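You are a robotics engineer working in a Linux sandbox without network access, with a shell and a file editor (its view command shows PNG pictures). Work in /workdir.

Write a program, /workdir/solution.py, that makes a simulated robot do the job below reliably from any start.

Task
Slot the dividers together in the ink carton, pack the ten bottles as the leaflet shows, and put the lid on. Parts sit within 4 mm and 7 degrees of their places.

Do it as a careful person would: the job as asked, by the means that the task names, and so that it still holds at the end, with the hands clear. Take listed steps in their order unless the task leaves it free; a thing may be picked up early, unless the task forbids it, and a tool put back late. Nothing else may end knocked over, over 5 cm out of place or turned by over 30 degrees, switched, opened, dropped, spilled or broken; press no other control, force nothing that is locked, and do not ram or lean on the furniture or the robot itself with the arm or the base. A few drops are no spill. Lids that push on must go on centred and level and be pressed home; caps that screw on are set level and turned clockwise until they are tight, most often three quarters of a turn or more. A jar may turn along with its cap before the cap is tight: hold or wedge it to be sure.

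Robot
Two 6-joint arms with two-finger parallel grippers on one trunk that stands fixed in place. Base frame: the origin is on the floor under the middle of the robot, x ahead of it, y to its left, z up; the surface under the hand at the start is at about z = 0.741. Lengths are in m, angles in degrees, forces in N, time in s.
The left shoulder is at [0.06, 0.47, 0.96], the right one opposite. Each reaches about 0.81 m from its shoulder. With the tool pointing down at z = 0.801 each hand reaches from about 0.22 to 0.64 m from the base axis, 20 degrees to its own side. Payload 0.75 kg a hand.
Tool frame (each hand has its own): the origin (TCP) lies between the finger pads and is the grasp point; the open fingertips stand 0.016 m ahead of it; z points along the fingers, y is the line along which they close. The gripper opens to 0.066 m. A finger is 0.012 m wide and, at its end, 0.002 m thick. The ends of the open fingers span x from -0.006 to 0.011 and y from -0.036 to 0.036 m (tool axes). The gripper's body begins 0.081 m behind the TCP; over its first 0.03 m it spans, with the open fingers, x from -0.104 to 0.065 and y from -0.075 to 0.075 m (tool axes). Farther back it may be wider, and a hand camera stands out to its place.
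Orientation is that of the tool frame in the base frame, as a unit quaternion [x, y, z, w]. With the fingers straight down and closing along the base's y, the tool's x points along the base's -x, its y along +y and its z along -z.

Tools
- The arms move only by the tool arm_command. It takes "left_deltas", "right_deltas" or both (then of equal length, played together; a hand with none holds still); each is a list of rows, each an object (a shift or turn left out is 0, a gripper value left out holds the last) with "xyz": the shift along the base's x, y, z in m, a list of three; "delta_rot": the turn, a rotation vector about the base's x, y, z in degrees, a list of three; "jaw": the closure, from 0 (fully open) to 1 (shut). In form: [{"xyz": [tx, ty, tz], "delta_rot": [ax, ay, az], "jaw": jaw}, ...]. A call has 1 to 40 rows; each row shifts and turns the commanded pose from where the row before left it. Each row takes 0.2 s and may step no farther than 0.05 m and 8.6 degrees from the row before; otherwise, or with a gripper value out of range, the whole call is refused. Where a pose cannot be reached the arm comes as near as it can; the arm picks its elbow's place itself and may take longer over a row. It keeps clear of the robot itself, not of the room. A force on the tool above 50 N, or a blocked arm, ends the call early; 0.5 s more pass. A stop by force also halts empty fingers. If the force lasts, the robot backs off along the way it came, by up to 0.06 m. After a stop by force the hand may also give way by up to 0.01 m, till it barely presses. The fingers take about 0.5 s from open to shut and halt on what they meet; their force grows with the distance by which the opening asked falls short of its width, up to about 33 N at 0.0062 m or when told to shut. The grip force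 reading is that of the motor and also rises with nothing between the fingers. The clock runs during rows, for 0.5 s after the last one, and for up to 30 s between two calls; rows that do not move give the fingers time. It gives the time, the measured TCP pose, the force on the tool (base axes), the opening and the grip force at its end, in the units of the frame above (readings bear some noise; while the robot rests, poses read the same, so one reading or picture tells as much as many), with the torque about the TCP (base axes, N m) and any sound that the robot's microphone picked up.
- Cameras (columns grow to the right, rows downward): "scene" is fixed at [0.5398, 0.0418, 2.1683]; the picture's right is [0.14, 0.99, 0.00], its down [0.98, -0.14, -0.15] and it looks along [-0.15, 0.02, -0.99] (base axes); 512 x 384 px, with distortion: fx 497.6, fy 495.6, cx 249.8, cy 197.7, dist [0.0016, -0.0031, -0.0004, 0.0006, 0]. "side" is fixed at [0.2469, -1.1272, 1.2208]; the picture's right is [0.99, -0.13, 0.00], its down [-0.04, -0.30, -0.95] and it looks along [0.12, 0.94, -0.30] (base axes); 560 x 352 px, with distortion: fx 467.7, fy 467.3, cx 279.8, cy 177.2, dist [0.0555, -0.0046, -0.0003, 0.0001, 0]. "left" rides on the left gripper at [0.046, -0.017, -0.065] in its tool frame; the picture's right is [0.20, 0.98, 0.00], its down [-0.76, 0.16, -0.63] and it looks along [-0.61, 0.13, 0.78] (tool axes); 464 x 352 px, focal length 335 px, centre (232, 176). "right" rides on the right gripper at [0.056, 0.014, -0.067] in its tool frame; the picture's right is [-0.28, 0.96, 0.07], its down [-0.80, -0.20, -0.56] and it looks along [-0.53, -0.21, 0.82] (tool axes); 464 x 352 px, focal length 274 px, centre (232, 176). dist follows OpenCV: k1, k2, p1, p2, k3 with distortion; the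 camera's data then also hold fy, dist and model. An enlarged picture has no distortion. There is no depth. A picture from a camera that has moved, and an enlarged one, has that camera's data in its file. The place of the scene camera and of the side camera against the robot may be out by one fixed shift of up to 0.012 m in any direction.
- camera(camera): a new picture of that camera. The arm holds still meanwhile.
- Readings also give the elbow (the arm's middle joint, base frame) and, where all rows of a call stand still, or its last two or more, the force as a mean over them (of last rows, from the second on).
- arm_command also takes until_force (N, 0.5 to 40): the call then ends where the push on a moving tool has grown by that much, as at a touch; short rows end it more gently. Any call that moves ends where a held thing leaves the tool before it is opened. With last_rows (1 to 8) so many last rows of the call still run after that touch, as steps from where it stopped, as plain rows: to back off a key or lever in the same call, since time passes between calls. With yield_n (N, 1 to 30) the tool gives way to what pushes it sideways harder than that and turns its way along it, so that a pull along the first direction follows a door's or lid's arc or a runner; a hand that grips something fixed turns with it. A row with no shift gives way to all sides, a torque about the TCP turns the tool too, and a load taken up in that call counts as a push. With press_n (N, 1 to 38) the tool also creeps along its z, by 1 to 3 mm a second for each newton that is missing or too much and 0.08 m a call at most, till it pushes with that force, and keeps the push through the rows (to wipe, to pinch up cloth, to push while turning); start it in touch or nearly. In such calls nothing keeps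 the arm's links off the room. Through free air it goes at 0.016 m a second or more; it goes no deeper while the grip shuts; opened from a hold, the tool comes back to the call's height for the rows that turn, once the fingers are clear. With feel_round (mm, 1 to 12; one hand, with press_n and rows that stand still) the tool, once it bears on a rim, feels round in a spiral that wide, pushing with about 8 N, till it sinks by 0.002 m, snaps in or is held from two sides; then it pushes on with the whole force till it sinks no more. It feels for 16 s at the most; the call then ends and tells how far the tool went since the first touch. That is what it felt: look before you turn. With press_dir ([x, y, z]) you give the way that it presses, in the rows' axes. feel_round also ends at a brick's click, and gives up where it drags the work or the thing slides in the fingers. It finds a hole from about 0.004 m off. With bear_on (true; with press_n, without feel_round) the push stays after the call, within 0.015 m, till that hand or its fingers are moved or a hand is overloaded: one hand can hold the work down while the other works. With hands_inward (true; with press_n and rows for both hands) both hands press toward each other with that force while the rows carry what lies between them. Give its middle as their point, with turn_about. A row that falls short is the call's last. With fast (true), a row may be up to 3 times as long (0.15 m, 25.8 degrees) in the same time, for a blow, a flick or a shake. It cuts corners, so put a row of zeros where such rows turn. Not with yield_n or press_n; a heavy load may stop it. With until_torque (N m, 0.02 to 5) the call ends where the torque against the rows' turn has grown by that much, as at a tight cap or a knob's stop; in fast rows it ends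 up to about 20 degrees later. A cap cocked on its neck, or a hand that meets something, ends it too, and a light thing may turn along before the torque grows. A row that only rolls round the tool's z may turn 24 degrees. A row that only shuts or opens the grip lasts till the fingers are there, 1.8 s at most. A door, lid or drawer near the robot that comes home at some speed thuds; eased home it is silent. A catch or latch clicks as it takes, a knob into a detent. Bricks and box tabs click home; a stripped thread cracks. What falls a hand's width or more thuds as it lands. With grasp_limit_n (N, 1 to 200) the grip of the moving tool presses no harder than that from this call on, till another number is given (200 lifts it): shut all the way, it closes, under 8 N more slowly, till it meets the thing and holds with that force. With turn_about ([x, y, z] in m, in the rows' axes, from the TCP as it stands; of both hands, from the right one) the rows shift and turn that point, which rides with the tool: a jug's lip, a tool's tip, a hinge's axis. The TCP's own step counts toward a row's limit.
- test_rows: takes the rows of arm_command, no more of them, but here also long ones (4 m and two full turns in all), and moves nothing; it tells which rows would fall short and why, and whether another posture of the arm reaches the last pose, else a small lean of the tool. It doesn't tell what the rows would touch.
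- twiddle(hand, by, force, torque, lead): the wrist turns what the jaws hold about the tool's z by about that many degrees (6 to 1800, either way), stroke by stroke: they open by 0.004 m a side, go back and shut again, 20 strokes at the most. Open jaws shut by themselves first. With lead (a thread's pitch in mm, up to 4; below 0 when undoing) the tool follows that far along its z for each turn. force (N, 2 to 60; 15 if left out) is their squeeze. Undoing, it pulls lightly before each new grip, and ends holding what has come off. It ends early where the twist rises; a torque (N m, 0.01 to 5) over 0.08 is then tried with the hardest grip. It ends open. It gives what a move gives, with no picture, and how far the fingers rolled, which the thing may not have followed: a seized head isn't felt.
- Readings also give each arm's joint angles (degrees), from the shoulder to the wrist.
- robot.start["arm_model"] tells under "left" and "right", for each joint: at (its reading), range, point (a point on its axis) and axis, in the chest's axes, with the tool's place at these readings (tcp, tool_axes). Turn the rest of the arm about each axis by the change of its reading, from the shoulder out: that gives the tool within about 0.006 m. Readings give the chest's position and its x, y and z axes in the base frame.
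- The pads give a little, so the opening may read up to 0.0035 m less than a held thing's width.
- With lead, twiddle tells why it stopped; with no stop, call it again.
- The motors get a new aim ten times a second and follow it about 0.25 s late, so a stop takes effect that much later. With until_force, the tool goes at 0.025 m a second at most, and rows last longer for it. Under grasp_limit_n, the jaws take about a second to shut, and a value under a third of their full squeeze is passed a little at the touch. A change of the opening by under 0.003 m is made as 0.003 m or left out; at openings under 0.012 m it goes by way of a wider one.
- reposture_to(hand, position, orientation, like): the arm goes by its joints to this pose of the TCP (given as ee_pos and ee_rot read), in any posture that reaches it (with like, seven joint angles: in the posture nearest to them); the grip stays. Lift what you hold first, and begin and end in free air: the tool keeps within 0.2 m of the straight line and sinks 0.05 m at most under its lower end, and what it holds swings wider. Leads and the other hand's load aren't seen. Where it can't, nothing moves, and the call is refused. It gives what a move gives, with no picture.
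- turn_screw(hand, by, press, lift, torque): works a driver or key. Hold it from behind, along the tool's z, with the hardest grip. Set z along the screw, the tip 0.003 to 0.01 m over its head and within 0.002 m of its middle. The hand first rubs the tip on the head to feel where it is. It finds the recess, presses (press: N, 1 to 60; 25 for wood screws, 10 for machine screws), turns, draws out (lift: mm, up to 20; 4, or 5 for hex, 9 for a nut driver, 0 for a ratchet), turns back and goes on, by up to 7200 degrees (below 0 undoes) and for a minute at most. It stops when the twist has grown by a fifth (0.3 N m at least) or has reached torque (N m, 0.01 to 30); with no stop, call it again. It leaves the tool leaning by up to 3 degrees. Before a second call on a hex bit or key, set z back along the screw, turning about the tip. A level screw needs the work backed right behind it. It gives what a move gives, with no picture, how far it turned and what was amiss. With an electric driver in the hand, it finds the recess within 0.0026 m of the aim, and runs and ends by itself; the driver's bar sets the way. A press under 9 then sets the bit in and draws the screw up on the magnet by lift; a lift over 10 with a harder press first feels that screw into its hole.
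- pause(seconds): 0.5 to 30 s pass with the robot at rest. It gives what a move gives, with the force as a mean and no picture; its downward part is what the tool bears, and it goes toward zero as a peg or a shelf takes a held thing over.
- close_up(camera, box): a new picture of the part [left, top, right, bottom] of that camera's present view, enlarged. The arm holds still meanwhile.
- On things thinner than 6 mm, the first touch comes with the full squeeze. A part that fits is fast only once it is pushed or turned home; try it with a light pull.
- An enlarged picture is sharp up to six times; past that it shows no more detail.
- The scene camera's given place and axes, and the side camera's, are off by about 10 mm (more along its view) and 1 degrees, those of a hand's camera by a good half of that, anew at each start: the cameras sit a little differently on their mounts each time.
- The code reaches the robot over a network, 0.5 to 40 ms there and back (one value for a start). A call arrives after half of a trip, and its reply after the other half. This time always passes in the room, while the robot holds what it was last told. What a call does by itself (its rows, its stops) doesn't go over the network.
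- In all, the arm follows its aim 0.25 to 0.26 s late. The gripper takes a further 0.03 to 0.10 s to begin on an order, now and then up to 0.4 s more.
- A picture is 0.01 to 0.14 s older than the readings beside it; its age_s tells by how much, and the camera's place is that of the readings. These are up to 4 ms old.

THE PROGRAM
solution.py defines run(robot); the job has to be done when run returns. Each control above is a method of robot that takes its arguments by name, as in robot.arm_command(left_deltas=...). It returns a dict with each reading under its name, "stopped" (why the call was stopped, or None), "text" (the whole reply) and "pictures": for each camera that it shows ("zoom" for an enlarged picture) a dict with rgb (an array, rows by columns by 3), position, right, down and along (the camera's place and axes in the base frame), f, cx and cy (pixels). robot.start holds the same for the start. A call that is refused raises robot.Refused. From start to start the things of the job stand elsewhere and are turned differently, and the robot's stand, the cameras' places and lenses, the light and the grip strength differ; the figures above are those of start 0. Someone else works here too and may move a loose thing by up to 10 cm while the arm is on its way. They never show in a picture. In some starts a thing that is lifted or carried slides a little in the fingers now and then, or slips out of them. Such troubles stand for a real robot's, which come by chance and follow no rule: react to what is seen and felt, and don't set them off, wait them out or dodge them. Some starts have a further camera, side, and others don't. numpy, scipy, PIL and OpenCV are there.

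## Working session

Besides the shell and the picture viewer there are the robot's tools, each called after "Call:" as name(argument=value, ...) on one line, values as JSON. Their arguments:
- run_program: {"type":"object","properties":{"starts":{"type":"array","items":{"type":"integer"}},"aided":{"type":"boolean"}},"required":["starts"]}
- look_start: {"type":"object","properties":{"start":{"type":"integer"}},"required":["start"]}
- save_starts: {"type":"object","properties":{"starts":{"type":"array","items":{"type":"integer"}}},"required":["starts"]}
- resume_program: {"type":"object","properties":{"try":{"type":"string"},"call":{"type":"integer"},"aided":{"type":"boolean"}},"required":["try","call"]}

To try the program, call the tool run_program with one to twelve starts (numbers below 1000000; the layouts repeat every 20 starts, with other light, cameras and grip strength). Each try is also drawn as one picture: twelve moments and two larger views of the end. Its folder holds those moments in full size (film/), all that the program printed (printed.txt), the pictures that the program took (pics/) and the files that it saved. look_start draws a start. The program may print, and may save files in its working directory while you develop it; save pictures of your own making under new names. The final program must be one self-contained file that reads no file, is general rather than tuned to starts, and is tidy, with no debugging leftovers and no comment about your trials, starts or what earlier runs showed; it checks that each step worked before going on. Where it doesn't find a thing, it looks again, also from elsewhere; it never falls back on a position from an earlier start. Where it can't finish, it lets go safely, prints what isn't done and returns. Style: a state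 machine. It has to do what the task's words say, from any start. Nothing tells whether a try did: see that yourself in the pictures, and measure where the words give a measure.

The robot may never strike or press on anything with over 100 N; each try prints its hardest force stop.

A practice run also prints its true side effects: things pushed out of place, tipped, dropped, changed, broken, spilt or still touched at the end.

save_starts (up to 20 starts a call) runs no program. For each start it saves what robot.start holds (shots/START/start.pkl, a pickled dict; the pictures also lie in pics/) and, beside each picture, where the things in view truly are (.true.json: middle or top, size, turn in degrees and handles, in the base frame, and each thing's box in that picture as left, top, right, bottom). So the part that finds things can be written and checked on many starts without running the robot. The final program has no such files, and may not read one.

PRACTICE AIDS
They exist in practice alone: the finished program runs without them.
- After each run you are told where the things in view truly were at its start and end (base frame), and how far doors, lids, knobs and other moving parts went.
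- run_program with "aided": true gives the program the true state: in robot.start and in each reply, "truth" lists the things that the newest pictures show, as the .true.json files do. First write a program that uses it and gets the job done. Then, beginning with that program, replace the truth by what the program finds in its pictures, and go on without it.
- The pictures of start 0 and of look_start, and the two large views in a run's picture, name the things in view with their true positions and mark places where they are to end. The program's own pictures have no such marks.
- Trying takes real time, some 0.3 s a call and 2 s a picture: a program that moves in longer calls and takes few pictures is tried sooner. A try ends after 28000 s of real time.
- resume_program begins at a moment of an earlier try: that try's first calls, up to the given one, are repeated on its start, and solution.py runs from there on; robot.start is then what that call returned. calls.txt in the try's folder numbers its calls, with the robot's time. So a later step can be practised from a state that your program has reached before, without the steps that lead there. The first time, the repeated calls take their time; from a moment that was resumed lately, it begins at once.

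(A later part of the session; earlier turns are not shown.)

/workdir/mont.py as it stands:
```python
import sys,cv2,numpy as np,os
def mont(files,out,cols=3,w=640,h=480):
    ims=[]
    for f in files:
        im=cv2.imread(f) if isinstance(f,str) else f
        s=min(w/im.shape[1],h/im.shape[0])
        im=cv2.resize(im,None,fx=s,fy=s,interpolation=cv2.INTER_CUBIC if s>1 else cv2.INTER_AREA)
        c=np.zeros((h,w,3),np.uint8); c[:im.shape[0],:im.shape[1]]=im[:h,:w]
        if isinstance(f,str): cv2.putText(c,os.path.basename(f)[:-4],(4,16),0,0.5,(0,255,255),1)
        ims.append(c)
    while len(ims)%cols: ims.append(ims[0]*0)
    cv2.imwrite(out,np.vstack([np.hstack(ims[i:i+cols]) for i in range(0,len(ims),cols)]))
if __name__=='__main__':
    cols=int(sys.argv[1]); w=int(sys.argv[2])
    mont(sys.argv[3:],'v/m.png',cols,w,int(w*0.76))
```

```bash
mkdir -p /workdir/dev && cd /workdir && cat > dev/kin0.py <<'E'
import numpy as np
from scipy.spatial.transform import Rotation as Ro
def rx(a): c,s=np.cos(a),np.sin(a); return np.array([[1,0,0],[0,c,-s],[0,s,c]])
def ry(a): c,s=np.cos(a),np.sin(a); return np.array([[c,0,s],[0,1,0],[-s,0,c]])
def rz(a): c,s=np.cos(a),np.sin(a); return np.array([[c,-s,0],[s,c,0],[0,0,1]])
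def T(R=np.eye(3),p=(0,0,0)):
    M=np.eye(4); M[:3,:3]=R; M[:3,3]=p; return M
D=np.pi/180
TOOL=np.array([[0,0,1],[0,1,0],[-1,0,0.]])
SG={'left':np.array([-1,1,1,-1,1,-1]),'right':np.ones(6)}
def qread(r,h): return np.array(r[h+'_joint angles'])[[0,1,3,4,5,6]]*D*SG[h]
def sh(h): return np.array([0.06,0.47 if h=='left' else -0.47,0.96])
def frames(q,h,L=(0.05955,0.3,0.3,0.1998)):
    R1=rz(q[0]);R2=R1@ry(q[1]);s=sh(h);e=s+R2@[L[0],0,L[1]]
    R3=R2@ry(q[2]-np.pi/2);w=e+R3@[L[2],0,0]
    R4=R3@rx(q[3]);R5=R4@ry(q[4]);R6=R5@rx(q[5])
    return [s,s,e,w,w,w],[R1[:,2],R2[:,1],R3[:,1],R4[:,0],R5[:,1],R6[:,0]],T(R6@TOOL,w+R6@[L[3],0,0])
def fk(q,h,L=(0.05955,0.3,0.3,0.1998)): return frames(q,h,L)[2]
def pose(r,h): return T(Ro.from_quat(r[h+'_ee_rot']).as_matrix(),r[h+'_ee_pos'])
DOWN=np.diag([-1.,1,-1])
def down(yaw): return rz(yaw)@DOWN
class Arm:
    def __init__(s,robot,h): s.robot=robot;s.h=h;s.cmd=pose(robot.start,h);s.r=robot.start
    def go(s,M,jaw=None,step=0.03,hold=0,**kw):
        d=M[:3,3]-s.cmd[:3,3]; w=Ro.from_matrix(M[:3,:3]@s.cmd[:3,:3].T).as_rotvec()/D
        n=int(max(1,np.ceil(np.linalg.norm(d)/step),np.ceil(np.linalg.norm(w)/8)))
        row={'xyz':(d/n).tolist(),'delta_rot':(w/n).tolist()}
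        if jaw is not None: row['jaw']=jaw
        s.r=s.robot.arm_command(**{s.h+'_deltas':[row]*n+[{}]*hold},**kw); s.cmd=M.copy()
        if s.r['stopped']: print('STOP',s.r['stopped'])
        return s.r
E
cat > /tmp/a.py <<'E'
import sys; sys.path.insert(0,'/workdir/dev')
from kin0 import *
import pickle
np.set_printoptions(precision=4,suppress=True,linewidth=200)
for i in range(20):
    s=pickle.load(open(f'/workdir/shots/{i}/start.pkl','rb'))
    for h in ('left','right'):
        m=s['arm_model'][h]; q=np.array(m['at'])[[0,1,3,4,5,6]]*D*SG[h]
        M=fk(q,h); P=pose(s,h); c=s['pictures'][h]
        C=np.linalg.inv(M)@T(np.c_[c['right'],c['down'],c['along']],c['position'])
        print(i,h[0],((M[:3,3]-P[:3,3])*1000).round(1),(Ro.from_matrix(M[:3,:3]@P[:3,:3].T).as_rotvec()/D).round(1),P[:3,3].round(2),'cam',(C[:3,3]*1000).round(0),C[:3,2].round(2),C[:3,0].round(2),c['f'],c['rgb'].shape[:2])
E
python3 /tmp/a.py
cat > solution.py <<'E'
import sys,pickle; sys.path.insert(0,'/workdir/dev')
from kin0 import *
def run(robot):
    A=Arm(robot,'left'); B=Arm(robot,'right')
    B.go(T(down(0),[0.3,-0.35,1.0]))
    t=[t for t in robot.start['truth'] if t['name']=='long divider'][0]
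    yaw=((t['yaw']+180)%180-180)*D
    p=np.array(t['centre']); p[2]=t['foot_top_z'][1]-0.004
    A.go(T(down(yaw),p+[0,0,0.10]),jaw=0.5); robot.camera(camera='left')
    A.go(T(down(yaw),p+[0,0,0.04])); robot.camera(camera='left')
    A.go(T(down(yaw),p),step=0.01); robot.camera(camera='left')
    r=A.go(A.cmd,jaw=1,hold=3); robot.camera(camera='left'); print(r['text'])
    A.go(T(down(yaw),p+[0,0,0.16]),step=0.01); robot.camera(camera='left')
    robot.camera(camera='side'); robot.camera(camera='scene')
    rng=np.random.default_rng(0); log=[]
    for i in range(150):
        az=rng.uniform(-70,10)*D; rr=rng.uniform(0.25,0.56)
        p=sh('left')+[rr*np.cos(az),rr*np.sin(az),rng.uniform(0.0,0.08)]
        if p[0]>0.5: continue
        R=rz(az)@ry(-rng.uniform(-5,30)*D)@rx(rng.uniform(-15,15)*D)@down(rng.uniform(-110,110)*D)
        r=A.go(T(R,p),step=0.04,hold=1)
        log.append(({k:v for k,v in r.items() if k!='pictures'},A.cmd.copy()))
        if i<3: print([t for t in r['truth'] if t['name']=='long divider'])
    pickle.dump(log,open('log.pkl','wb'))
E
```

```text
0 l [-0.   0.1 -0.1] [0. 0. 0.] [0.38 0.18 0.99] cam [ 45. -19. -65.] [-0.61  0.13  0.78] [ 0.2   0.98 -0.  ] 335.0 (352, 464)
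0 r [ 0.1 -0.   0. ] [-0.   0.1  0. ] [ 0.33 -0.12  1.02] cam [ 56.  14. -67.] [-0.53 -0.21  0.82] [-0.28  0.96  0.07] 274.3 (352, 464)
1 l [ 0.1  0.  -0. ] [ 0.1  0.  -0.1] [0.31 0.17 1.08] cam [ 45. -10. -58.] [-0.53  0.11  0.84] [0.25 0.97 0.03] 288.9 (352, 464)
1 r [0.  0.1 0.1] [-0.   0.1  0. ] [ 0.34 -0.11  1.04] cam [ 46.  10. -61.] [-0.52 -0.21  0.83] [-0.37  0.93 -0.  ] 281.6 (352, 464)
2 l [ 0.2  0.2 -0.1] [ 0.1  0.1 -0.1] [0.31 0.17 1.08] cam [ 55. -11. -65.] [-0.58  0.15  0.8 ] [ 0.21  0.98 -0.03] 291.0 (352, 464)
2 r [-0.1 -0.1 -0.1] [-0.   0.1  0.1] [ 0.34 -0.11  1.05] cam [ 48.  18. -66.] [-0.54 -0.11  0.83] [-0.17  0.99  0.03] 277.3 (352, 464)
3 l [-0.3  0.   0.2] [-0.   0.1 -0.1] [0.29 0.05 1.06] cam [ 49.  -8. -66.] [-0.53  0.19  0.82] [ 0.21  0.97 -0.09] 304.8 (352, 464)
3 r [ 0. -0.  0.] [0.  0.1 0.1] [ 0.36 -0.21  1.03] cam [ 47.   8. -65.] [-0.53 -0.15  0.84] [-0.33  0.94 -0.04] 270.5 (352, 464)
4 l [-0.1  0.  -0.1] [ 0.   0.1 -0.1] [0.36 0.22 1.01] cam [ 46.  -7. -62.] [-0.63  0.15  0.77] [ 0.23  0.97 -0.01] 334.6 (352, 464)
4 r [-0.1 -0.1  0.1] [0.  0.1 0.1] [ 0.34 -0.1   1.03] cam [ 50.  15. -65.] [-0.58 -0.19  0.79] [-0.2   0.98  0.09] 265.7 (352, 464)
5 l [-0.1  0.  -0.1] [0.  0.1 0. ] [0.36 0.21 1.05] cam [ 51. -16. -66.] [-0.51  0.2   0.84] [ 0.22  0.97 -0.1 ] 316.9 (352, 464)
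5 r [-0.   0.   0.1] [-0.1  0.1  0.1] [ 0.33 -0.12  1.  ] cam [ 54.  17. -66.] [-0.53 -0.12  0.84] [-0.29  0.96 -0.04] 318.4 (352, 464)
6 l [-0.2  0.2  0. ] [ 0.   0.1 -0. ] [0.35 0.04 0.96] cam [ 46. -18. -64.] [-0.63  0.18  0.76] [ 0.24  0.97 -0.03] 285.4 (352, 464)
6 r [ 0.1 -0.1 -0. ] [0. 0. 0.] [ 0.36 -0.21  1.  ] cam [ 50.  11. -62.] [-0.52 -0.15  0.84] [-0.24  0.97  0.03] 310.3 (352, 464)
7 l [-0.2  0.4  0.1] [ 0.1 -0.   0. ] [0.33 0.14 1.04] cam [ 53. -14. -64.] [-0.51  0.18  0.84] [ 0.29  0.96 -0.03] 335.0 (352, 464)
7 r [ 0.1  0.4 -0.2] [-0.  -0.   0.1] [ 0.32 -0.16  1.03] cam [ 51.  16. -66.] [-0.56 -0.08  0.83] [-0.19  0.98 -0.03] 274.4 (352, 464)
8 l [-0.1 -0.1  0. ] [ 0.   0.1 -0. ] [0.34 0.1  1.04] cam [ 51. -14. -65.] [-0.61  0.19  0.77] [ 0.28  0.96 -0.02] 323.0 (352, 464)
8 r [-0.   0.2 -0.1] [-0.  0.  0.] [ 0.32 -0.15  1.03] cam [ 46.  12. -61.] [-0.52 -0.19  0.83] [-0.36  0.93 -0.01] 275.3 (352, 464)
9 l [-0.2  0.3 -0.1] [ 0.1  0.1 -0. ] [0.33 0.13 1.06] cam [ 45.  -7. -62.] [-0.6   0.14  0.79] [ 0.2   0.98 -0.03] 266.0 (352, 464)
9 r [-0.2  0.3  0.1] [-0.1  0.1  0. ] [ 0.34 -0.09  0.99] cam [ 53.  15. -65.] [-0.5  -0.2   0.84] [-0.32  0.95  0.03] 281.2 (352, 464)
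10 l [-0.1  0.  -0.2] [-0.   0.1 -0. ] [0.35 0.3  0.98] cam [ 43. -15. -64.] [-0.65  0.14  0.75] [0.25 0.97 0.03] 304.0 (352, 464)
10 r [-0.2  0.1 -0. ] [0.  0.  0.1] [ 0.35 -0.04  0.96] cam [ 49.  18. -67.] [-0.58 -0.13  0.81] [-0.29  0.96 -0.05] 335.4 (352, 464)
11 l [-0.1  0.1 -0.1] [ 0.   0.1 -0. ] [0.36 0.21 1.02] cam [ 43. -16. -62.] [-0.56  0.17  0.81] [ 0.22  0.97 -0.05] 287.4 (352, 464)
11 r [ 0.  -0.1 -0.1] [0.  0.1 0. ] [ 0.35 -0.04  1.01] cam [ 51.   7. -63.] [-0.57 -0.17  0.8 ] [-0.34  0.94 -0.04] 319.9 (352, 464)
12 l [-0.4 -0.1  0.2] [ 0.   0.1 -0.1] [0.32 0.16 1.08] cam [ 50. -21. -67.] [-0.56  0.2   0.81] [ 0.23  0.97 -0.08] 308.7 (352, 464)
12 r [-0.  -0.1 -0.1] [0.1 0.1 0. ] [ 0.31 -0.17  1.06] cam [ 54.   8. -63.] [-0.58 -0.1   0.81] [-0.18  0.98 -0.01] 310.9 (352, 464)
13 l [-0.2  0.1 -0. ] [ 0.   0.  -0.1] [0.28 0.05 1.04] cam [ 51. -15. -63.] [-0.55  0.21  0.81] [ 0.34  0.94 -0.01] 308.1 (352, 464)
13 r [-0.1 -0.2  0.1] [0.  0.1 0.1] [ 0.4  -0.47  1.04] cam [ 46.   9. -62.] [-0.61 -0.16  0.77] [-0.23  0.97  0.02] 275.5 (352, 464)
14 l [-0.1  0.  -0. ] [-0.   0.1 -0.1] [0.3  0.19 1.08] cam [ 48. -16. -65.] [-0.57  0.15  0.81] [ 0.2   0.98 -0.04] 282.4 (352, 464)
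14 r [-0.1 -0.1 -0.1] [-0.1  0.   0. ] [ 0.33 -0.12  1.01] cam [ 51.   9. -65.] [-0.57 -0.15  0.81] [-0.24  0.97  0.01] 285.8 (352, 464)
15 l [-0.1 -0.  -0.2] [ 0.1  0.1 -0. ] [0.34 0.09 1.01] cam [ 45. -12. -65.] [-0.63  0.15  0.76] [0.32 0.94 0.08] 297.4 (352, 464)
15 r [-0.2 -0.1 -0.1] [0.  0.1 0.1] [ 0.34 -0.24  1.04] cam [ 48.  17. -66.] [-0.57 -0.17  0.8 ] [-0.32  0.95 -0.03] 302.6 (352, 464)
16 l [-0.3  0.1 -0.2] [-0.   0.1 -0. ] [0.32 0.15 1.06] cam [ 49. -19. -62.] [-0.59  0.1   0.8 ] [0.25 0.97 0.06] 301.7 (352, 464)
16 r [-0.1  0.1 -0.1] [-0.   0.1  0.1] [ 0.32 -0.15  1.03] cam [ 55.   9. -66.] [-0.53 -0.07  0.85] [-0.29  0.95 -0.1 ] 298.5 (352, 464)
17 l [-0.   0.2 -0.1] [0.1 0.1 0. ] [0.28 0.07 1.06] cam [ 52. -15. -66.] [-0.62  0.18  0.77] [0.29 0.96 0.01] 324.0 (352, 464)
17 r [-0.2 -0.1 -0.1] [-0.   0.1  0. ] [ 0.32 -0.16  1.05] cam [ 49.   8. -65.] [-0.52 -0.2   0.83] [-0.33  0.94  0.02] 294.6 (352, 464)
18 l [ 0.1 -0.2 -0.1] [-0.1  0.1 -0.1] [0.33 0.31 1.01] cam [ 44. -17. -64.] [-0.54  0.09  0.84] [0.2  0.98 0.03] 321.2 (352, 464)
18 r [-0.1  0.1 -0. ] [0.  0.1 0.1] [ 0.29 -0.03  1.06] cam [ 51.  11. -67.] [-0.56 -0.1   0.82] [-0.19  0.98 -0.01] 330.9 (352, 464)
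19 l [-0.   0.1  0. ] [ 0.  -0.  -0.1] [0.33 0.13 1.03] cam [ 46. -18. -62.] [-0.59  0.21  0.78] [0.35 0.94 0.02] 283.9 (352, 464)
19 r [-0.3 -0.  -0.1] [-0.1  0.1  0. ] [ 0.41 -0.24  1.01] cam [ 44.  18. -62.] [-0.56 -0.16  0.82] [-0.3   0.95 -0.02] 303.8 (352, 464)
```

Call:
run_program(starts=[0,3], aided=true)

```text
start 0: the program ran to its end; ended at 334 s after 138 calls; force stops 0; side effects: ic long is still touched; picture: runs/005_start0/film.png
truly, at the start (base frame, m): ink carton middle [0.364, 0.111, 0.773], turned 127.0 degrees; long divider middle [0.363, 0.404, 0.778], turned 99.0 degrees; short divider middle [0.223, 0.381, 0.778], turned 99.0 degrees; short divider middle [0.254, 0.407, 0.778], turned 100.0 degrees; short divider middle [0.293, 0.392, 0.778], turned 99.0 degrees; short divider middle [0.328, 0.398, 0.778], turned 99.0 degrees; ink bottle middle [0.543, 0.066, 0.784], turned -74.0 degrees; ink bottle middle [0.256, -0.331, 0.784], turned 19.0 degrees; ink bottle middle [0.332, -0.07, 0.784], turned -104.0 degrees; ink bottle middle [0.424, -0.113, 0.784], turned -79.0 degrees; ink bottle middle [0.53, -0.238, 0.784], turned 69.0 degrees; ink bottle middle [0.437, -0.214, 0.784], turned -76.0 degrees; ink bottle middle [0.534, -0.125, 0.784], turned -100.0 degrees; ink bottle middle [0.355, -0.122, 0.784], turned -165.0 degrees; ink bottle middle [0.252, -0.251, 0.784], turned -95.0 degrees; ink bottle middle [0.382, -0.339, 0.784], turned -117.0 degrees
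truly, at the end (base frame, m): ink carton middle [0.364, 0.111, 0.773], turned 127.0 degrees; long divider middle [0.237, 0.353, 0.796], turned 133.0 degrees; short divider middle [0.217, 0.383, 0.778], turned 98.0 degrees; short divider middle [0.253, 0.409, 0.778], turned 98.0 degrees; short divider middle [0.289, 0.393, 0.778], turned 98.0 degrees; short divider middle [0.324, 0.399, 0.778], turned 98.0 degrees; ink bottle middle [0.543, 0.066, 0.784], turned -74.0 degrees; ink bottle middle [0.256, -0.331, 0.784], turned 19.0 degrees; ink bottle middle [0.332, -0.07, 0.784], turned -104.0 degrees; ink bottle middle [0.424, -0.113, 0.784], turned -79.0 degrees; ink bottle middle [0.53, -0.238, 0.784], turned 69.0 degrees; ink bottle middle [0.437, -0.214, 0.784], turned -76.0 degrees; ink bottle middle [0.534, -0.125, 0.784], turned -100.0 degrees; ink bottle middle [0.357, -0.121, 0.784], turned -165.0 degrees; ink bottle middle [0.252, -0.251, 0.784], turned -95.0 degrees; ink bottle middle [0.382, -0.339, 0.784], turned -117.0 degrees
time: 9.0
left_ee_pos: [0.363, 0.4031, 0.811]
left_ee_rot: [0.65, 0.76, -0.012, 0.0]
left_force: [3.3, -1.5, 9.3]
left_mean force: [3.01, -1.61, 8.62]
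left_torque: [0.29, 0.25, -0.02]
left_finger_gap: 0.0017
left_grasp_force: 32.9
left_joint angles: [11.6, 12.0, 0.0, 128.2, 1.9, 40.5, -70.9]
left_elbow: [0.1779, 0.4461, 1.2411]
right_ee_pos: [0.2995, -0.3493, 1.0028]
right_ee_rot: [0.001, 1.0, 0.003, -0.004]
right_force: [9.7, 5.5, 3.7]
right_mean force: [9.48, 5.8, 3.49]
right_torque: [-0.2, 0.25, 0.01]
right_finger_gap: 0.066
right_grasp_force: 0.0
right_joint angles: [26.4, -15.8, 0.0, 117.8, 0.5, 78.3, 26.3]
right_elbow: [0.038, -0.481, 1.2649]
left joints allow a turn about the tool's z of: [100.0, -240.0]
chest position: [-0.0002, 0.0001, 0.9599]
chest axes: [[1.0, 0.0, 0.0002], [0.0, 1.0, 0.0001], [-0.0002, -0.0001, 1.0]]
[{'name': 'long divider', 'centre': [0.377, 0.362, 0.935], 'size': [0.214, 0.003, 0.057], 'yaw': -109.0, 'tilt': 12, 'foot_top_z': [0.886, 0.985]}]
STOP stopped in row 18 (left hand): the held thing left the tool; the commanded pose is now the measured one

start 3: the program ran to its end; ended at 333 s after 138 calls; force stops 1, the hardest at 50 N; side effects: ic long is still touched; picture: runs/005_start3/film.png
truly, at the start (base frame, m): ink carton middle [0.377, -0.018, 0.764], turned -6.0 degrees; long divider middle [0.379, 0.218, 0.769], turned 83.0 degrees; short divider middle [0.241, 0.236, 0.769], turned 83.0 degrees; short divider middle [0.276, 0.231, 0.769], turned -96.0 degrees; short divider middle [0.31, 0.227, 0.769], turned 83.0 degrees; short divider middle [0.345, 0.222, 0.769], turned 83.0 degrees; ink bottle middle [0.259, -0.138, 0.775], turned -127.0 degrees; ink bottle middle [0.375, -0.141, 0.775], turned 167.0 degrees; ink bottle middle [0.362, -0.435, 0.775], turned 126.0 degrees; ink bottle middle [0.281, 0.083, 0.775], turned -115.0 degrees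; ink bottle middle [0.405, -0.251, 0.775], turned 135.0 degrees; ink bottle middle [0.528, -0.253, 0.775], turned 90.0 degrees; ink bottle middle [0.311, -0.424, 0.775], turned -48.0 degrees; ink bottle middle [0.249, -0.311, 0.775], turned 18.0 degrees; ink bottle middle [0.325, -0.187, 0.775], turned -143.0 degrees; ink bottle middle [0.461, -0.105, 0.775], turned -97.0 degrees
truly, at the end (base frame, m): ink carton middle [0.377, -0.018, 0.764], turned -6.0 degrees; long divider middle [0.483, 0.42, 0.91], turned -83.0 degrees; short divider middle [0.229, 0.238, 0.769], turned 84.0 degrees; short divider middle [0.264, 0.235, 0.769], turned -96.0 degrees; short divider middle [0.299, 0.231, 0.769], turned 84.0 degrees; short divider middle [0.333, 0.227, 0.769], turned 84.0 degrees; ink bottle middle [0.259, -0.138, 0.775], turned -127.0 degrees; ink bottle middle [0.375, -0.141, 0.775], turned 167.0 degrees; ink bottle middle [0.362, -0.435, 0.775], turned 126.0 degrees; ink bottle middle [0.281, 0.083, 0.775], turned -115.0 degrees; ink bottle middle [0.405, -0.251, 0.775], turned 135.0 degrees; ink bottle middle [0.528, -0.253, 0.775], turned 90.0 degrees; ink bottle middle [0.311, -0.424, 0.775], turned -48.0 degrees; ink bottle middle [0.249, -0.311, 0.775], turned 18.0 degrees; ink bottle middle [0.325, -0.187, 0.775], turned -143.0 degrees; ink bottle middle [0.461, -0.105, 0.775], turned -97.0 degrees
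time: 9.3
left_ee_pos: [0.3782, 0.2206, 0.8027]
left_ee_rot: [0.75, 0.662, -0.013, -0.008]
left_force: [0.4, -1.2, 4.2]
left_mean force: [1.19, -1.32, 4.2]
left_torque: [0.15, 0.14, -0.03]
left_finger_gap: 0.0017
left_grasp_force: 29.4
left_joint angles: [37.5, 26.1, 0.0, 106.0, 1.6, 49.1, -60.8]
left_elbow: [0.207, 0.357, 1.203]
right_ee_pos: [0.3001, -0.3495, 1.0004]
right_ee_rot: [-0.002, 1.0, -0.002, -0.005]
right_force: [8.9, 4.5, 2.6]
right_mean force: [9.09, 5.4, 2.99]
right_torque: [-0.19, 0.16, 0.01]
right_finger_gap: 0.0661
right_grasp_force: 0.0
right_joint angles: [26.6, -15.3, 0.0, 117.8, 0.1, 78.2, 26.3]
right_elbow: [0.0402, -0.48, 1.265]
left joints allow a turn about the tool's z of: [110.0, -230.0]
chest position: [-0.0, -0.0, 0.96]
chest axes: [[1.0, 0.0, 0.0], [0.0, 1.0, 0.0], [0.0, 0.0, 1.0]]
[{'name': 'long divider', 'centre': [0.378, 0.378, 0.935], 'size': [0.21, 0.003, 0.056], 'yaw': -108.0, 'tilt': 15, 'foot_top_z': [0.884, 0.987]}]
STOP stopped in row 17 (left hand): the force on the tool passed its limit at 50 N (the readings are from after the stop); the commanded pose is now the measured one
```

```bash
cd /workdir && python3 mont.py 4 480 runs/005_start0/pics/00[1-6]*.png runs/005_start3/pics/00[1-6]*.png; cat > /tmp/a.py <<'E'
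import sys; sys.path.insert(0,'/workdir/dev')
from kin0 import *
import pickle
np.set_printoptions(precision=4,suppress=True,linewidth=200)
for st in (0,3):
    log=pickle.load(open(f'/workdir/runs/005_start{st}/log.pkl','rb'))
    n=0
    for i,(r,c) in enumerate(log):
        t=[t for t in r['truth'] if t['name']=='long divider']
        if not t: continue
        t=t[0]; P=pose(r,'left'); n+=1
        if i%6==0: print(i,((np.linalg.inv(P)@np.r_[t['centre'],1])[:3]*1000).round(1),r['left_finger_gap'],(qread(r,'left')/D).round(0),t['yaw'],t['tilt'],r['stopped'] and 1)
    print(n,[i for i,(r,c) in enumerate(log) if r['stopped']])
E
python3 /tmp/a.py
```

```text
0 [ 7.1 -5.9 32.7] 0.0017 [-25.   1. 108.  10.  77. -98.] -109.0 12 None
6 [-0.8 -3.6 32.1] 0.0017 [ -5.  -6. 106.  10.  83. -70.] -116.0 12 None
12 [  6.  -10.3  31. ] 0.0017 [-34.   4.  92.   8.  74. -53.] -162.0 14 None
18 [ 3.4  3.2 30.2] 0.0017 [-18. -17. 127. -16.  47. 100.] 70.0 28 None
24 [-6.1 -3.4 31.1] 0.0017 [-44. -20. 120.  -1.  55.  35.] 100.0 24 None
30 [ 7.5 -6.3 37.1] 0.0017 [-24.  17.  71.   0.  94. -54.] -148.0 3 None
36 [20.3 16.2 37.6] 0.0017 [-75.  24.  67.  -3.  78. 175.] -68.0 22 None
42 [13.5 14.1 39.5] 0.0017 [-64.  20.  84. -15.  60. 175.] -49.0 29 None
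48 [15.1 21.8 33.3] 0.0017 [-65.  15. 101.  -6.  29. 175.] -51.0 47 None
54 [13.8 18.2 37.5] 0.0017 [-68.  25.  78. -14.  47. 175.] -48.0 43 None
60 [-15.3 -18.5  37.7] 0.0017 [-106.   12.   88.    6.   65.   -7.] 79.0 13 None
66 [ -1.8 -24.5  34.1] 0.0017 [-93. -17. 130.   8.  63. -39.] 123.0 5 None
72 [-12.    7.4  34.2] 0.0017 [-78. -16. 121.   5.  78.  54.] 48.0 14 None
78 [-22.5   9.2  32. ] 0.0017 [-121.    1.  106.   12.   80.   36.] 23.0 21 None
84 [-8.1 16.3 29.5] 0.0017 [-71. -24. 130.  21.  69.  80.] 25.0 27 None
90 [ 93.4  84.9 157.4] 0.0 [ -9. -23. 131.   1.  64. -90.] 142.0 110 None
96 [-418.5    4.6   -6.1] 0.0 [ -54.   44.   55.  -29.   78. -146.] 142.0 111 None
102 [-28.  -87.   89.6] 0.0 [-28.  -8. 133.  -2.  84. -65.] 141.0 111 None
108 [-389.8  -76.1  -54.3] 0.0 [ -66.   23.   89.  -35.   60. -140.] 141.0 111 None
114 [120.2  72.6  95. ] 0.0 [-40. -12. 131.   3.  44. -28.] 138.0 113 None
120 [-175.6   -7.2   86.4] 0.0 [ -51.    5.  117.    6.   52. -172.] 134.0 115 None
125 [87]
0 [-12.4   0.   32.4] 0.0017 [-25.   2. 108.  10.  77. -98.] -108.0 15 None
6 [-9.5  1.6 31.6] 0.0017 [ -5.  -6. 106.  10.  82. -70.] -115.0 13 None
12 [-9.9  4.2 34.1] 0.0017 [-34.   4.  93.   7.  74. -52.] -161.0 13 None
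18 [-4.5 -2.6 36. ] 0.0017 [-18. -17. 127. -15.  48.  99.] 69.0 24 None
24 [-0.7  3.2 35.5] 0.0017 [-44. -21. 119.  -2.  57.  35.] 100.0 24 None
30 [-9.3  4.2 32.7] 0.0017 [-24.  16.  71.  -0.  94. -53.] -148.0 4 None
36 [-11.7  -8.   32.9] 0.0017 [-75.  24.  68.  -3.  78. 175.] -68.0 7 None
42 [-11.   -6.1  33.2] 0.0017 [-65.  18.  87. -14.  59. 175.] -52.0 17 None
48 [-11.2  -4.3  35.7] 0.0017 [-65.  12. 104.  -4.  29. 175.] -54.0 32 None
54 [-11.8  -5.7  34.1] 0.0017 [-68.  24.  78. -12.  47. 175.] -54.0 28 None
60 [ 0.2  8.8 32.3] 0.0017 [-105.   12.   89.    4.   65.   -7.] 81.0 15 None
66 [-7.2 11.5 33.5] 0.0017 [-92. -17. 130.   7.  62. -39.] 126.0 9 None
72 [ 3.3  1.7 33. ] 0.0017 [-77. -15. 120.   4.  78.  54.] 50.0 6 None
78 [ 5.6  1.8 33.8] 0.0017 [-120.    2.  106.   11.   80.   35.] 24.0 14 None
84 [ 2.6 -2.9 34.5] 0.0017 [-70. -24. 130.  21.  70.  79.] 26.0 19 None
90 [-17.   -0.9  32.2] 0.0017 [ -31.  -22.  128.   13.   66. -113.] -98.0 21 None
96 [-19.2  -2.1  28.6] 0.0017 [ -58.   62.   13.  -21.  103. -153.] -90.0 17 None
102 [-16.6   5.5  29. ] 0.0017 [-37. -15. 131.  -2.  85. -67.] -149.0 21 None
108 [-18.9  -2.6  30.6] 0.0017 [ -70.   27.   74.  -23.   70. -146.] -97.0 17 None
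114 [-9.9  5.2 33.6] 0.0017 [-43. -17. 132.   3.  39. -23.] 162.0 32 None
120 [-14.5  -7.1  31.5] 0.0017 [ -57.   10.  104.   12.   68. -175.] -63.0 17 None
125 [87]
```

View /workdir/v/m.png

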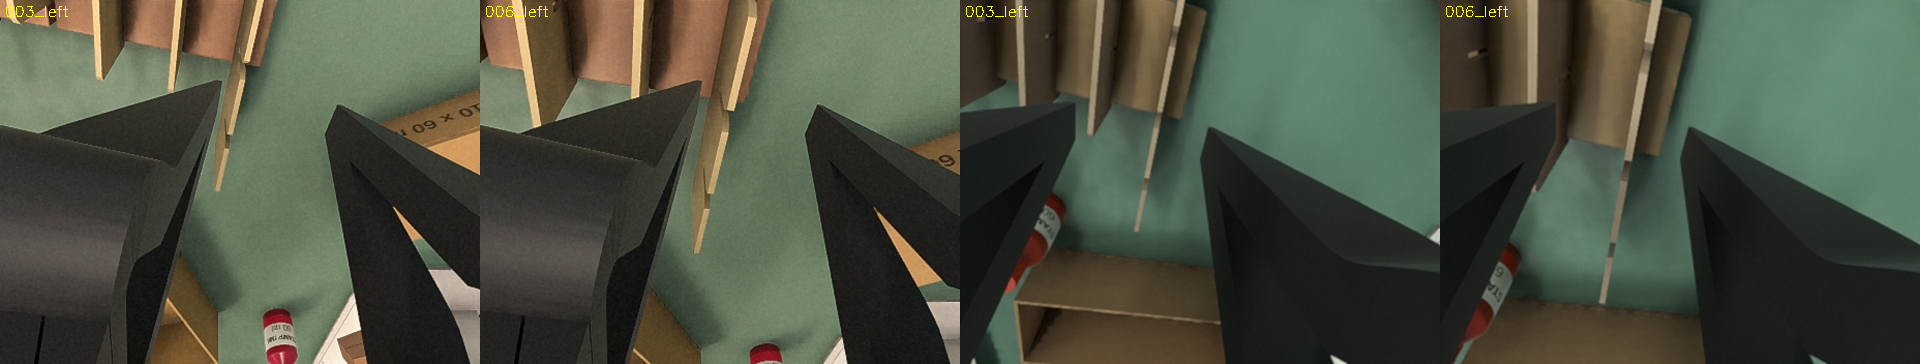

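```bash
cd /workdir && cat > /tmp/a.py <<'E'
import sys; sys.path.insert(0,'/workdir/dev')
from kin0 import *
from scipy.optimize import least_squares
import pickle
np.set_printoptions(precision=2,suppress=True,linewidth=200)
h='left'
def levers(q):
    P,A,M=frames(q,h); g=np.array([0,0,-1.])
    u=P[2]-P[1]; f=P[3]-P[2]; t=M[:3,3]-P[3]
    m=lambda j,v: A[j]@np.cross(v,g)
    return np.array([m(1,u),m(1,f),m(1,t),m(2,f),m(2,t),m(3,t),m(4,t)])
JJ=[1,1,1,2,2,3,4]
for st in (0,3):
    log=pickle.load(open(f'/workdir/runs/005_start{st}/log.pkl','rb'))[:87]
    Q=np.array([qread(r,h) for r,c in log]); Pm=[pose(r,h) for r,c in log]
    tr=[[t for t in r['truth'] if t['name']=='long divider'][0] for r,c in log]
    C=np.array([t['centre'] for t in tr]); LV=np.array([levers(q) for q in Q])
    corr=np.array([P[:3,3]-fk(q,h)[:3,3] for P,q in zip(Pm,Q)])
    dirs=np.sign(np.diff(Q,axis=0,prepend=Q[:1]))
    groups=dict(tool=3,trot=3,off=5,sag=7,gain=6,back=6,base=3,brot=2,L=3,sin=12)
    def run(use):
        idx={};n=0
        for g in use: idx[g]=slice(n,n+groups[g]); n+=groups[g]
        def res(x):
            G=lambda g: x[idx[g]] if g in idx else np.zeros(groups[g])
            out=[]
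            for i,q in enumerate(Q):
                qq=q+np.r_[G('off'),0]*D+G('gain')*(q-Q.mean(0))*0.01+G('back')*dirs[i]*D+(G('sin')[:6]*np.sin(q)+G('sin')[6:]*np.cos(q))*D
                np.add.at(qq,JJ,G('sag')*LV[i]*D)
                M=fk(qq,h,np.array([0.05955,0.3,0.3,0.1998])+np.r_[0,G('L')]*1e-3)
                Rb=Ro.from_rotvec(np.r_[G('brot'),0]*D).as_matrix()
                p=Rb@(M[:3,3]+M[:3,:3]@(G('tool')*1e-3)-sh(h))+sh(h)+G('base')*1e-3+corr[i]
                R=Rb@M[:3,:3]@Ro.from_rotvec(G('trot')*D).as_matrix()
                yaw=np.arctan2(R[1,0],R[0,0])/D; tilt=np.arccos(-R[2,2])/D
                out.append(np.r_[(p-C[i])*1000,((yaw-tr[i]['yaw']+90)%180-90),tilt-tr[i]['tilt']])
            return np.r_[np.ravel(out),x*0.03]
        s=least_squares(res,np.zeros(n))
        r=s.fun[:-n].reshape(-1,5)
        print(st,use,'rms',np.sqrt((r**2).mean(0)))
        print('    ',' '.join(f'{g} {s.x[idx[g]]}' for g in use))
        return r
    b=['tool','trot','off']
    run(b); run(b+['sag']); run(b+['sag','back']); run(b+['sag','gain']); run(b+['sag','base','brot']); run(b+['sag','L']); run(b+['sag','sin']); r=run(b+['sag','gain','back','base','brot','L'])
E
python3 /tmp/a.py
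```

```text
0 ['tool', 'trot', 'off'] rms [5.57 5.68 3.18 0.88 2.16]
     tool [ 6.96  0.34 32.43] trot [-1.41  6.53 -3.18] off [-2.12 -0.36  1.01  1.48 -4.44]
0 ['tool', 'trot', 'off', 'sag'] rms [5.43 5.5  2.83 0.87 2.  ]
     tool [ 6.85  0.06 33.88] trot [-1.32  6.41 -3.26] off [ -2.18  10.41 -11.33   1.61  -4.22] sag [  1.73 -37.5  -10.02  41.85   9.75  -0.92  -6.49]
0 ['tool', 'trot', 'off', 'sag', 'back'] rms [5.4  5.25 2.93 0.9  2.04]
     tool [ 7.05  0.22 33.4 ] trot [-1.38  6.49 -3.17] off [-2.12  9.04 -9.38  1.53 -4.38] sag [  1.64 -32.62  -9.77  35.33   9.33   3.09  -4.86] back [0.08 0.   0.06 0.39 0.25 0.11]
0 ['tool', 'trot', 'off', 'sag', 'gain'] rms [4.62 4.38 2.31 1.2  2.02]
     tool [ 6.97 -0.61 35.67] trot [-1.4   6.41 -2.83] off [ -1.94   8.81 -12.32   1.32  -4.25] sag [ 22.64 -39.4  -12.23  44.62  14.58   7.7   -5.82] gain [ 2.   -7.62  1.38  4.15  1.42 -0.01]
0 ['tool', 'trot', 'off', 'sag', 'base', 'brot'] rms [2.23 1.27 2.18 0.74 1.62]
     tool [ 6.33 -0.47 35.02] trot [-0.39  6.1  -2.35] off [-0.95  1.53 -0.36  2.49 -4.6 ] sag [ -1.23  -3.05  -5.52   0.26   6.89  -4.85 -11.63] base [-16.73   0.49   0.34] brot [ 0.3  -0.33]
0 ['tool', 'trot', 'off', 'sag', 'L'] rms [5.29 5.54 2.68 0.9  2.16]
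     tool [ 6.81 -0.13 16.3 ] trot [-1.53  6.33 -3.29] off [ -2.17  10.   -12.54   1.6   -3.34] sag [  4.04 -38.35 -14.08  48.03  11.25  -1.66  -9.01] L [ 0.39  6.68 16.29]
0 ['tool', 'trot', 'off', 'sag', 'sin'] rms [4.58 4.12 2.5  1.25 2.03]
     tool [ 6.99 -0.82 34.37] trot [-1.51  6.32 -2.53] off [ -0.7    8.52 -13.43  -1.56  -4.77] sag [  0.81 -39.85 -13.03  47.62  16.18  29.44  -7.47] sin [ 1.72  1.99  0.21  6.66  0.76 -0.55  0.35  2.57 -0.95  2.65 -0.94 -0.17]
0 ['tool', 'trot', 'off', 'sag', 'gain', 'back', 'base', 'brot', 'L'] rms [2.22 1.28 1.78 0.68 1.66]
     tool [ 6.27 -0.53 18.3 ] trot [-0.31  6.11 -2.3 ] off [-1.01  0.65 -1.62  2.43 -4.09] sag [ 10.72  -4.45  -4.98   2.48   8.23  -6.91 -14.77] gain [ 0.16 -4.88  0.23 -1.92 -1.07 -0.19] back [-0.05 -0.01 -0.02  0.06 -0.04  0.1 ] base [-16.07   0.14  -3.69] brot [ 0.18 -0.4 ] L [ 0.33 -2.09 18.31]
3 ['tool', 'trot', 'off'] rms [1.89 2.32 1.91 0.28 0.48]
     tool [-7.16 -0.14 34.33] trot [ 0.18 -1.49 -1.88] off [ 0.04  0.45 -0.71  1.64  1.9 ]
3 ['tool', 'trot', 'off', 'sag'] rms [1.82 2.23 1.83 0.28 0.47]
     tool [-7.1  -0.08 33.82] trot [ 0.21 -1.45 -1.87] off [ 0.06 -3.27  4.85  1.61  1.7 ] sag [ -0.49  12.64   4.6  -18.61  -4.52  -1.28   4.1 ]
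3 ['tool', 'trot', 'off', 'sag', 'back'] rms [1.83 2.1  1.82 0.3  0.48]
     tool [-7.21 -0.16 34.12] trot [ 0.25 -1.47 -1.93] off [ 0.01 -3.09  4.36  1.66  1.77] sag [ -0.38  11.93   4.35 -17.08  -4.21  -3.01   3.72] back [-0.08  0.01  0.02 -0.16 -0.05 -0.03]
3 ['tool', 'trot', 'off', 'sag', 'gain'] rms [1.38 1.54 1.67 0.41 0.49]
     tool [-7.2   0.27 32.84] trot [ 0.24 -1.46 -2.04] off [-0.05 -3.03  5.83  1.76  1.58] sag [ -9.23  14.79   5.33 -21.52  -5.92  -2.99   5.18] gain [-0.97  3.38 -0.37 -0.99  0.26  0.05]
3 ['tool', 'trot', 'off', 'sag', 'base', 'brot'] rms [0.38 0.6  1.64 0.29 0.38]
     tool [-7.    0.22 30.25] trot [ 0.02 -1.45 -2.18] off [-0.37 -0.92  1.35  1.3   2.29] sag [ 0.8   1.52  3.14 -5.71 -4.01 -3.5   2.16] base [ 6.33 -1.02 -5.33] brot [0.17 0.3 ]
3 ['tool', 'trot', 'off', 'sag', 'L'] rms [1.77 2.22 1.77 0.28 0.62]
     tool [-7.08 -0.01 17.04] trot [ 0.35 -1.38 -1.86] off [ 0.05 -2.78  5.29  1.6   1.28] sag [ -1.76  12.25   6.4  -21.07  -5.36  -1.28   5.14] L [-0.02 -3.15 17.03]
3 ['tool', 'trot', 'off', 'sag', 'sin'] rms [1.37 1.43 1.66 0.42 0.51]
     tool [-7.18  0.39 33.11] trot [ 0.26 -1.46 -2.12] off [-0.63 -2.89  6.11  1.85  1.59] sag [ -0.24  14.17   5.91 -21.11  -6.83  -7.23   4.67] sin [-0.81 -0.73 -0.4  -1.3  -0.02  0.1  -0.18 -0.8   0.34  0.    0.19 -0.01]
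3 ['tool', 'trot', 'off', 'sag', 'gain', 'back', 'base', 'brot', 'L'] rms [0.38 0.6  1.51 0.28 0.39]
     tool [-7.01  0.21 14.98] trot [ 0.   -1.47 -2.2 ] off [-0.35 -1.13  3.54  1.32  2.01] sag [ -4.22   3.98   3.54 -12.47  -4.95  -2.8    4.35] gain [-0.08  1.12 -0.85  0.51  0.45  0.03] back [ 0.    0.01  0.02 -0.02  0.01 -0.  ] base [ 5.98 -0.74 -5.91] brot [0.27 0.36] L [ 2.27  0.06 14.98]
```

```bash
cd /workdir && sed -i '$d' /tmp/a.py && cat >> /tmp/a.py <<'E'
    r=run(b+['sag','base'])
    for k in range(5): print(' '.join('%.1f'%v for v in r[:,k]))
E
python3 /tmp/a.py
```

```text
0 ['tool', 'trot', 'off', 'sag', 'base'] rms [2.24 1.24 2.52 0.73 1.67]
     tool [ 6.25 -0.44 34.6 ] trot [-0.58  6.11 -2.33] off [-0.97  2.64  0.11  2.58 -4.5 ] sag [ -0.37  -6.98  -5.64  -1.44   6.16  -5.15 -11.36] base [-16.68   0.24  -0.41]
-1.2 -2.7 -2.6 -0.3 -0.3 -0.7 -1.3 -1.1 0.5 -0.7 0.7 -0.0 -0.4 0.4 1.6 -1.5 -1.0 -0.3 0.5 0.9 0.2 1.6 0.8 0.8 0.8 0.4 0.7 1.2 0.9 0.6 1.0 0.1 0.4 -0.2 -1.0 0.0 0.1 0.5 -0.9 0.1 0.8 0.4 -0.1 0.2 0.1 -0.0 -0.8 -0.0 1.3 1.0 -1.3 0.1 -18.9 1.5 0.7 0.8 0.6 0.5 1.3 1.2 -0.3 -0.2 0.2 1.4 -0.1 0.1 1.6 0.6 -0.2 -0.6 -0.7 0.5 -0.1 1.8 0.4 0.0 2.3 -1.2 -0.2 1.0 1.4 0.0 0.2 -0.2 1.4 1.1 1.5
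-2.0 0.5 0.9 -0.9 2.5 1.7 -1.4 0.9 2.5 2.7 1.9 -1.3 -0.4 2.3 0.2 0.5 -1.7 -1.3 1.5 0.9 -0.5 0.3 0.2 -0.4 -0.5 -0.1 -0.3 -0.9 -0.4 -0.3 0.5 -0.1 -0.5 -0.5 0.4 0.4 0.5 0.2 0.0 0.2 0.6 0.4 -0.3 0.3 -0.2 1.2 0.6 4.3 1.3 -1.0 0.2 0.1 -4.2 0.8 0.4 -0.1 -0.7 1.6 1.4 -0.7 -1.7 -3.5 -1.3 -1.4 -1.4 0.4 -0.7 0.2 0.1 0.2 0.0 -0.7 -0.3 0.0 -0.1 -0.1 0.5 -1.2 -1.0 -0.4 -1.3 -0.0 -1.1 0.0 1.0 -1.4 1.0
-3.4 -3.4 -3.0 -3.2 -3.5 -2.7 -3.7 -1.9 -4.3 -2.2 -1.6 -0.5 -1.2 -1.1 1.3 -2.8 -0.2 0.5 -2.1 -0.9 0.3 0.8 -0.4 -0.4 0.6 -0.7 -1.3 1.1 0.3 -1.9 -0.3 -0.8 -0.7 0.1 0.2 2.3 1.4 -0.8 1.7 1.6 1.4 1.6 1.2 1.0 4.9 -2.0 4.2 -12.6 1.3 0.6 0.1 3.4 -8.5 3.6 2.7 1.9 2.2 0.5 -2.7 0.6 2.8 3.8 0.6 0.4 0.5 0.1 0.2 0.2 1.8 -0.2 0.3 0.2 0.2 0.2 -0.2 2.0 0.5 0.8 0.8 1.6 1.6 3.0 1.6 1.1 1.9 3.7 2.2
0.3 0.5 0.1 -1.3 1.4 0.4 0.2 -0.3 1.1 1.2 1.3 -1.1 -0.6 1.4 1.6 0.2 -1.7 -0.9 1.7 0.8 -0.4 0.3 0.6 0.3 -0.6 0.4 -0.9 0.5 0.3 0.1 -0.4 0.5 -1.2 0.1 -0.1 -0.3 0.1 0.6 -0.3 -0.0 0.5 -0.3 0.3 -0.0 -1.2 -1.3 -0.2 -1.0 0.3 -0.7 -1.0 -0.2 -2.0 -0.3 -0.1 -0.6 -0.9 0.4 0.0 0.9 0.2 -0.6 0.1 0.4 -0.0 0.2 -0.1 -0.9 -0.4 0.3 0.1 0.6 0.2 0.6 -0.2 0.3 1.5 0.4 -0.3 0.1 0.7 -0.3 -0.3 -0.2 0.5 -0.9 -0.3
-5.7 -1.1 -3.3 -4.2 -2.5 -4.5 -4.9 -4.6 -0.7 1.7 -2.4 -1.1 -2.8 2.3 0.4 1.1 0.8 1.2 0.2 -0.8 -2.8 -0.3 -0.4 -0.4 2.2 0.4 0.6 1.0 -1.1 -0.5 -0.3 1.6 0.1 0.9 -0.7 0.3 -0.8 -0.9 0.3 -0.2 -0.5 -0.1 0.1 -0.4 -0.2 -0.5 0.5 -2.1 -0.3 -0.1 -0.4 0.7 -0.8 -0.5 -0.8 -1.0 -0.9 -1.1 -0.2 -0.6 2.0 -0.1 -1.0 2.2 -1.0 -0.7 2.0 -1.0 -1.6 -1.4 -1.5 -0.7 -1.5 -0.0 -0.8 0.8 0.3 -0.7 -1.0 -1.3 0.2 -1.2 -0.3 -1.1 2.6 1.5 2.2
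3 ['tool', 'trot', 'off', 'sag', 'base'] rms [0.39 0.6  1.7  0.28 0.39]
     tool [-6.98  0.21 30.63] trot [ 0.03 -1.48 -2.19] off [-0.37 -1.26  1.24  1.28  2.24] sag [ 0.66  3.59  3.48 -5.23 -3.89 -2.79  2.52] base [ 6.35 -0.98 -4.82]
-0.4 -0.2 -0.0 -0.4 -0.5 0.4 -0.3 0.2 0.3 -0.1 -0.6 -0.0 -0.2 -0.4 -0.6 -0.4 0.3 -0.0 -0.3 0.2 -0.3 -0.1 0.2 0.0 -0.1 -0.3 -0.1 0.1 0.3 -0.0 0.1 -0.3 0.4 0.3 -0.4 -0.3 0.1 0.2 0.0 -0.5 0.4 0.5 0.5 0.5 -0.2 0.3 0.7 0.2 0.2 -0.6 0.4 -0.2 2.1 -0.1 0.2 -0.6 -0.4 0.1 0.1 -0.6 0.4 -0.7 -0.4 -0.3 -0.3 0.3 0.3 0.3 0.2 -0.2 0.1 0.3 0.3 0.2 -0.2 0.1 -0.5 -0.3 0.4 0.2 -0.2 -0.3 -0.2 -0.0 0.5 -0.0 0.2
-0.1 -0.3 0.2 -0.2 -0.1 -0.3 0.2 -0.1 0.3 -0.1 0.3 -0.1 0.6 0.2 -0.2 0.2 0.1 0.5 -0.5 0.3 -0.1 0.1 -0.2 -0.3 -0.2 0.3 0.0 -0.4 0.4 0.0 -0.3 -0.3 0.3 0.1 0.5 0.1 -0.1 -0.2 -0.1 0.6 0.1 0.0 -0.1 -0.1 1.0 -0.6 0.4 -0.1 1.0 -0.0 -0.4 0.3 -4.4 -0.4 -0.2 1.2 0.5 -0.6 -0.2 -0.3 -0.2 1.0 -0.0 0.6 0.1 -0.1 -0.1 -0.4 0.4 -0.4 0.9 -0.2 0.3 0.1 -0.4 -0.0 0.1 -0.1 0.1 0.3 -0.2 0.3 0.3 -0.2 -0.2 0.1 -0.0
0.3 0.5 -0.1 0.9 0.5 0.3 -0.3 -0.1 0.4 0.4 -0.1 0.0 0.3 0.7 -0.8 0.8 -0.5 0.3 0.7 0.4 -0.3 -0.3 -0.3 -0.0 0.8 -0.3 -0.3 0.2 0.8 -0.9 0.1 0.3 0.5 0.8 -0.0 -0.8 -0.6 0.8 -0.8 -0.2 -1.1 -1.0 -0.7 -0.8 -1.5 0.2 -1.5 -2.6 -0.9 0.3 0.1 -1.0 14.4 -1.0 -1.3 -1.0 -1.9 0.2 0.7 0.9 -1.2 -0.8 -0.3 0.1 0.2 -0.0 -0.1 0.5 0.1 0.3 -1.1 0.5 -0.2 0.3 -0.0 -1.3 0.7 0.6 -0.2 -0.0 -0.0 -0.7 0.1 -0.4 0.1 -1.3 -0.3
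-0.3 -0.0 -0.4 0.4 0.4 -0.1 -0.3 0.3 -0.4 0.0 -0.1 0.5 -0.3 0.1 0.4 0.3 0.5 -0.1 -0.3 -0.2 0.4 0.1 0.2 -0.4 -0.3 -0.1 0.2 -0.0 -0.3 0.2 -0.2 0.3 0.1 -0.1 0.2 0.1 -0.2 0.3 -0.2 -0.1 -0.1 0.3 -0.5 -0.4 0.0 0.1 0.2 -0.2 0.3 0.0 0.2 0.2 0.5 0.3 -0.2 0.0 -0.1 0.2 0.6 -0.5 0.3 -0.0 0.3 -0.0 0.3 -0.4 -0.5 0.1 -0.4 -0.5 -0.2 -0.1 -0.2 0.0 0.2 0.2 -0.1 0.1 0.3 -0.2 -0.5 -0.2 -0.0 -0.1 0.7 0.1 -0.5
-0.5 -0.4 -0.3 -0.0 0.2 0.6 -0.3 0.2 0.0 -0.1 0.1 -0.0 -0.0 0.5 -0.5 -0.2 0.0 -0.1 0.0 -0.1 0.4 0.4 -0.3 -0.4 0.2 0.0 -0.3 -0.3 0.2 -0.3 -0.1 0.6 -0.4 0.6 -0.1 0.1 0.4 0.2 -0.2 0.1 -0.1 0.3 0.4 -0.4 0.1 0.2 0.2 -0.5 -0.3 -0.1 0.5 -0.6 1.8 -0.5 0.2 0.1 0.3 0.8 -0.2 0.1 0.1 0.1 -0.4 0.4 -0.4 0.1 0.5 0.3 0.2 -0.5 0.6 -0.4 0.2 -0.3 -0.1 0.7 0.0 0.3 -0.1 0.3 0.3 -0.3 -0.0 -0.4 0.8 -0.3 0.3
```

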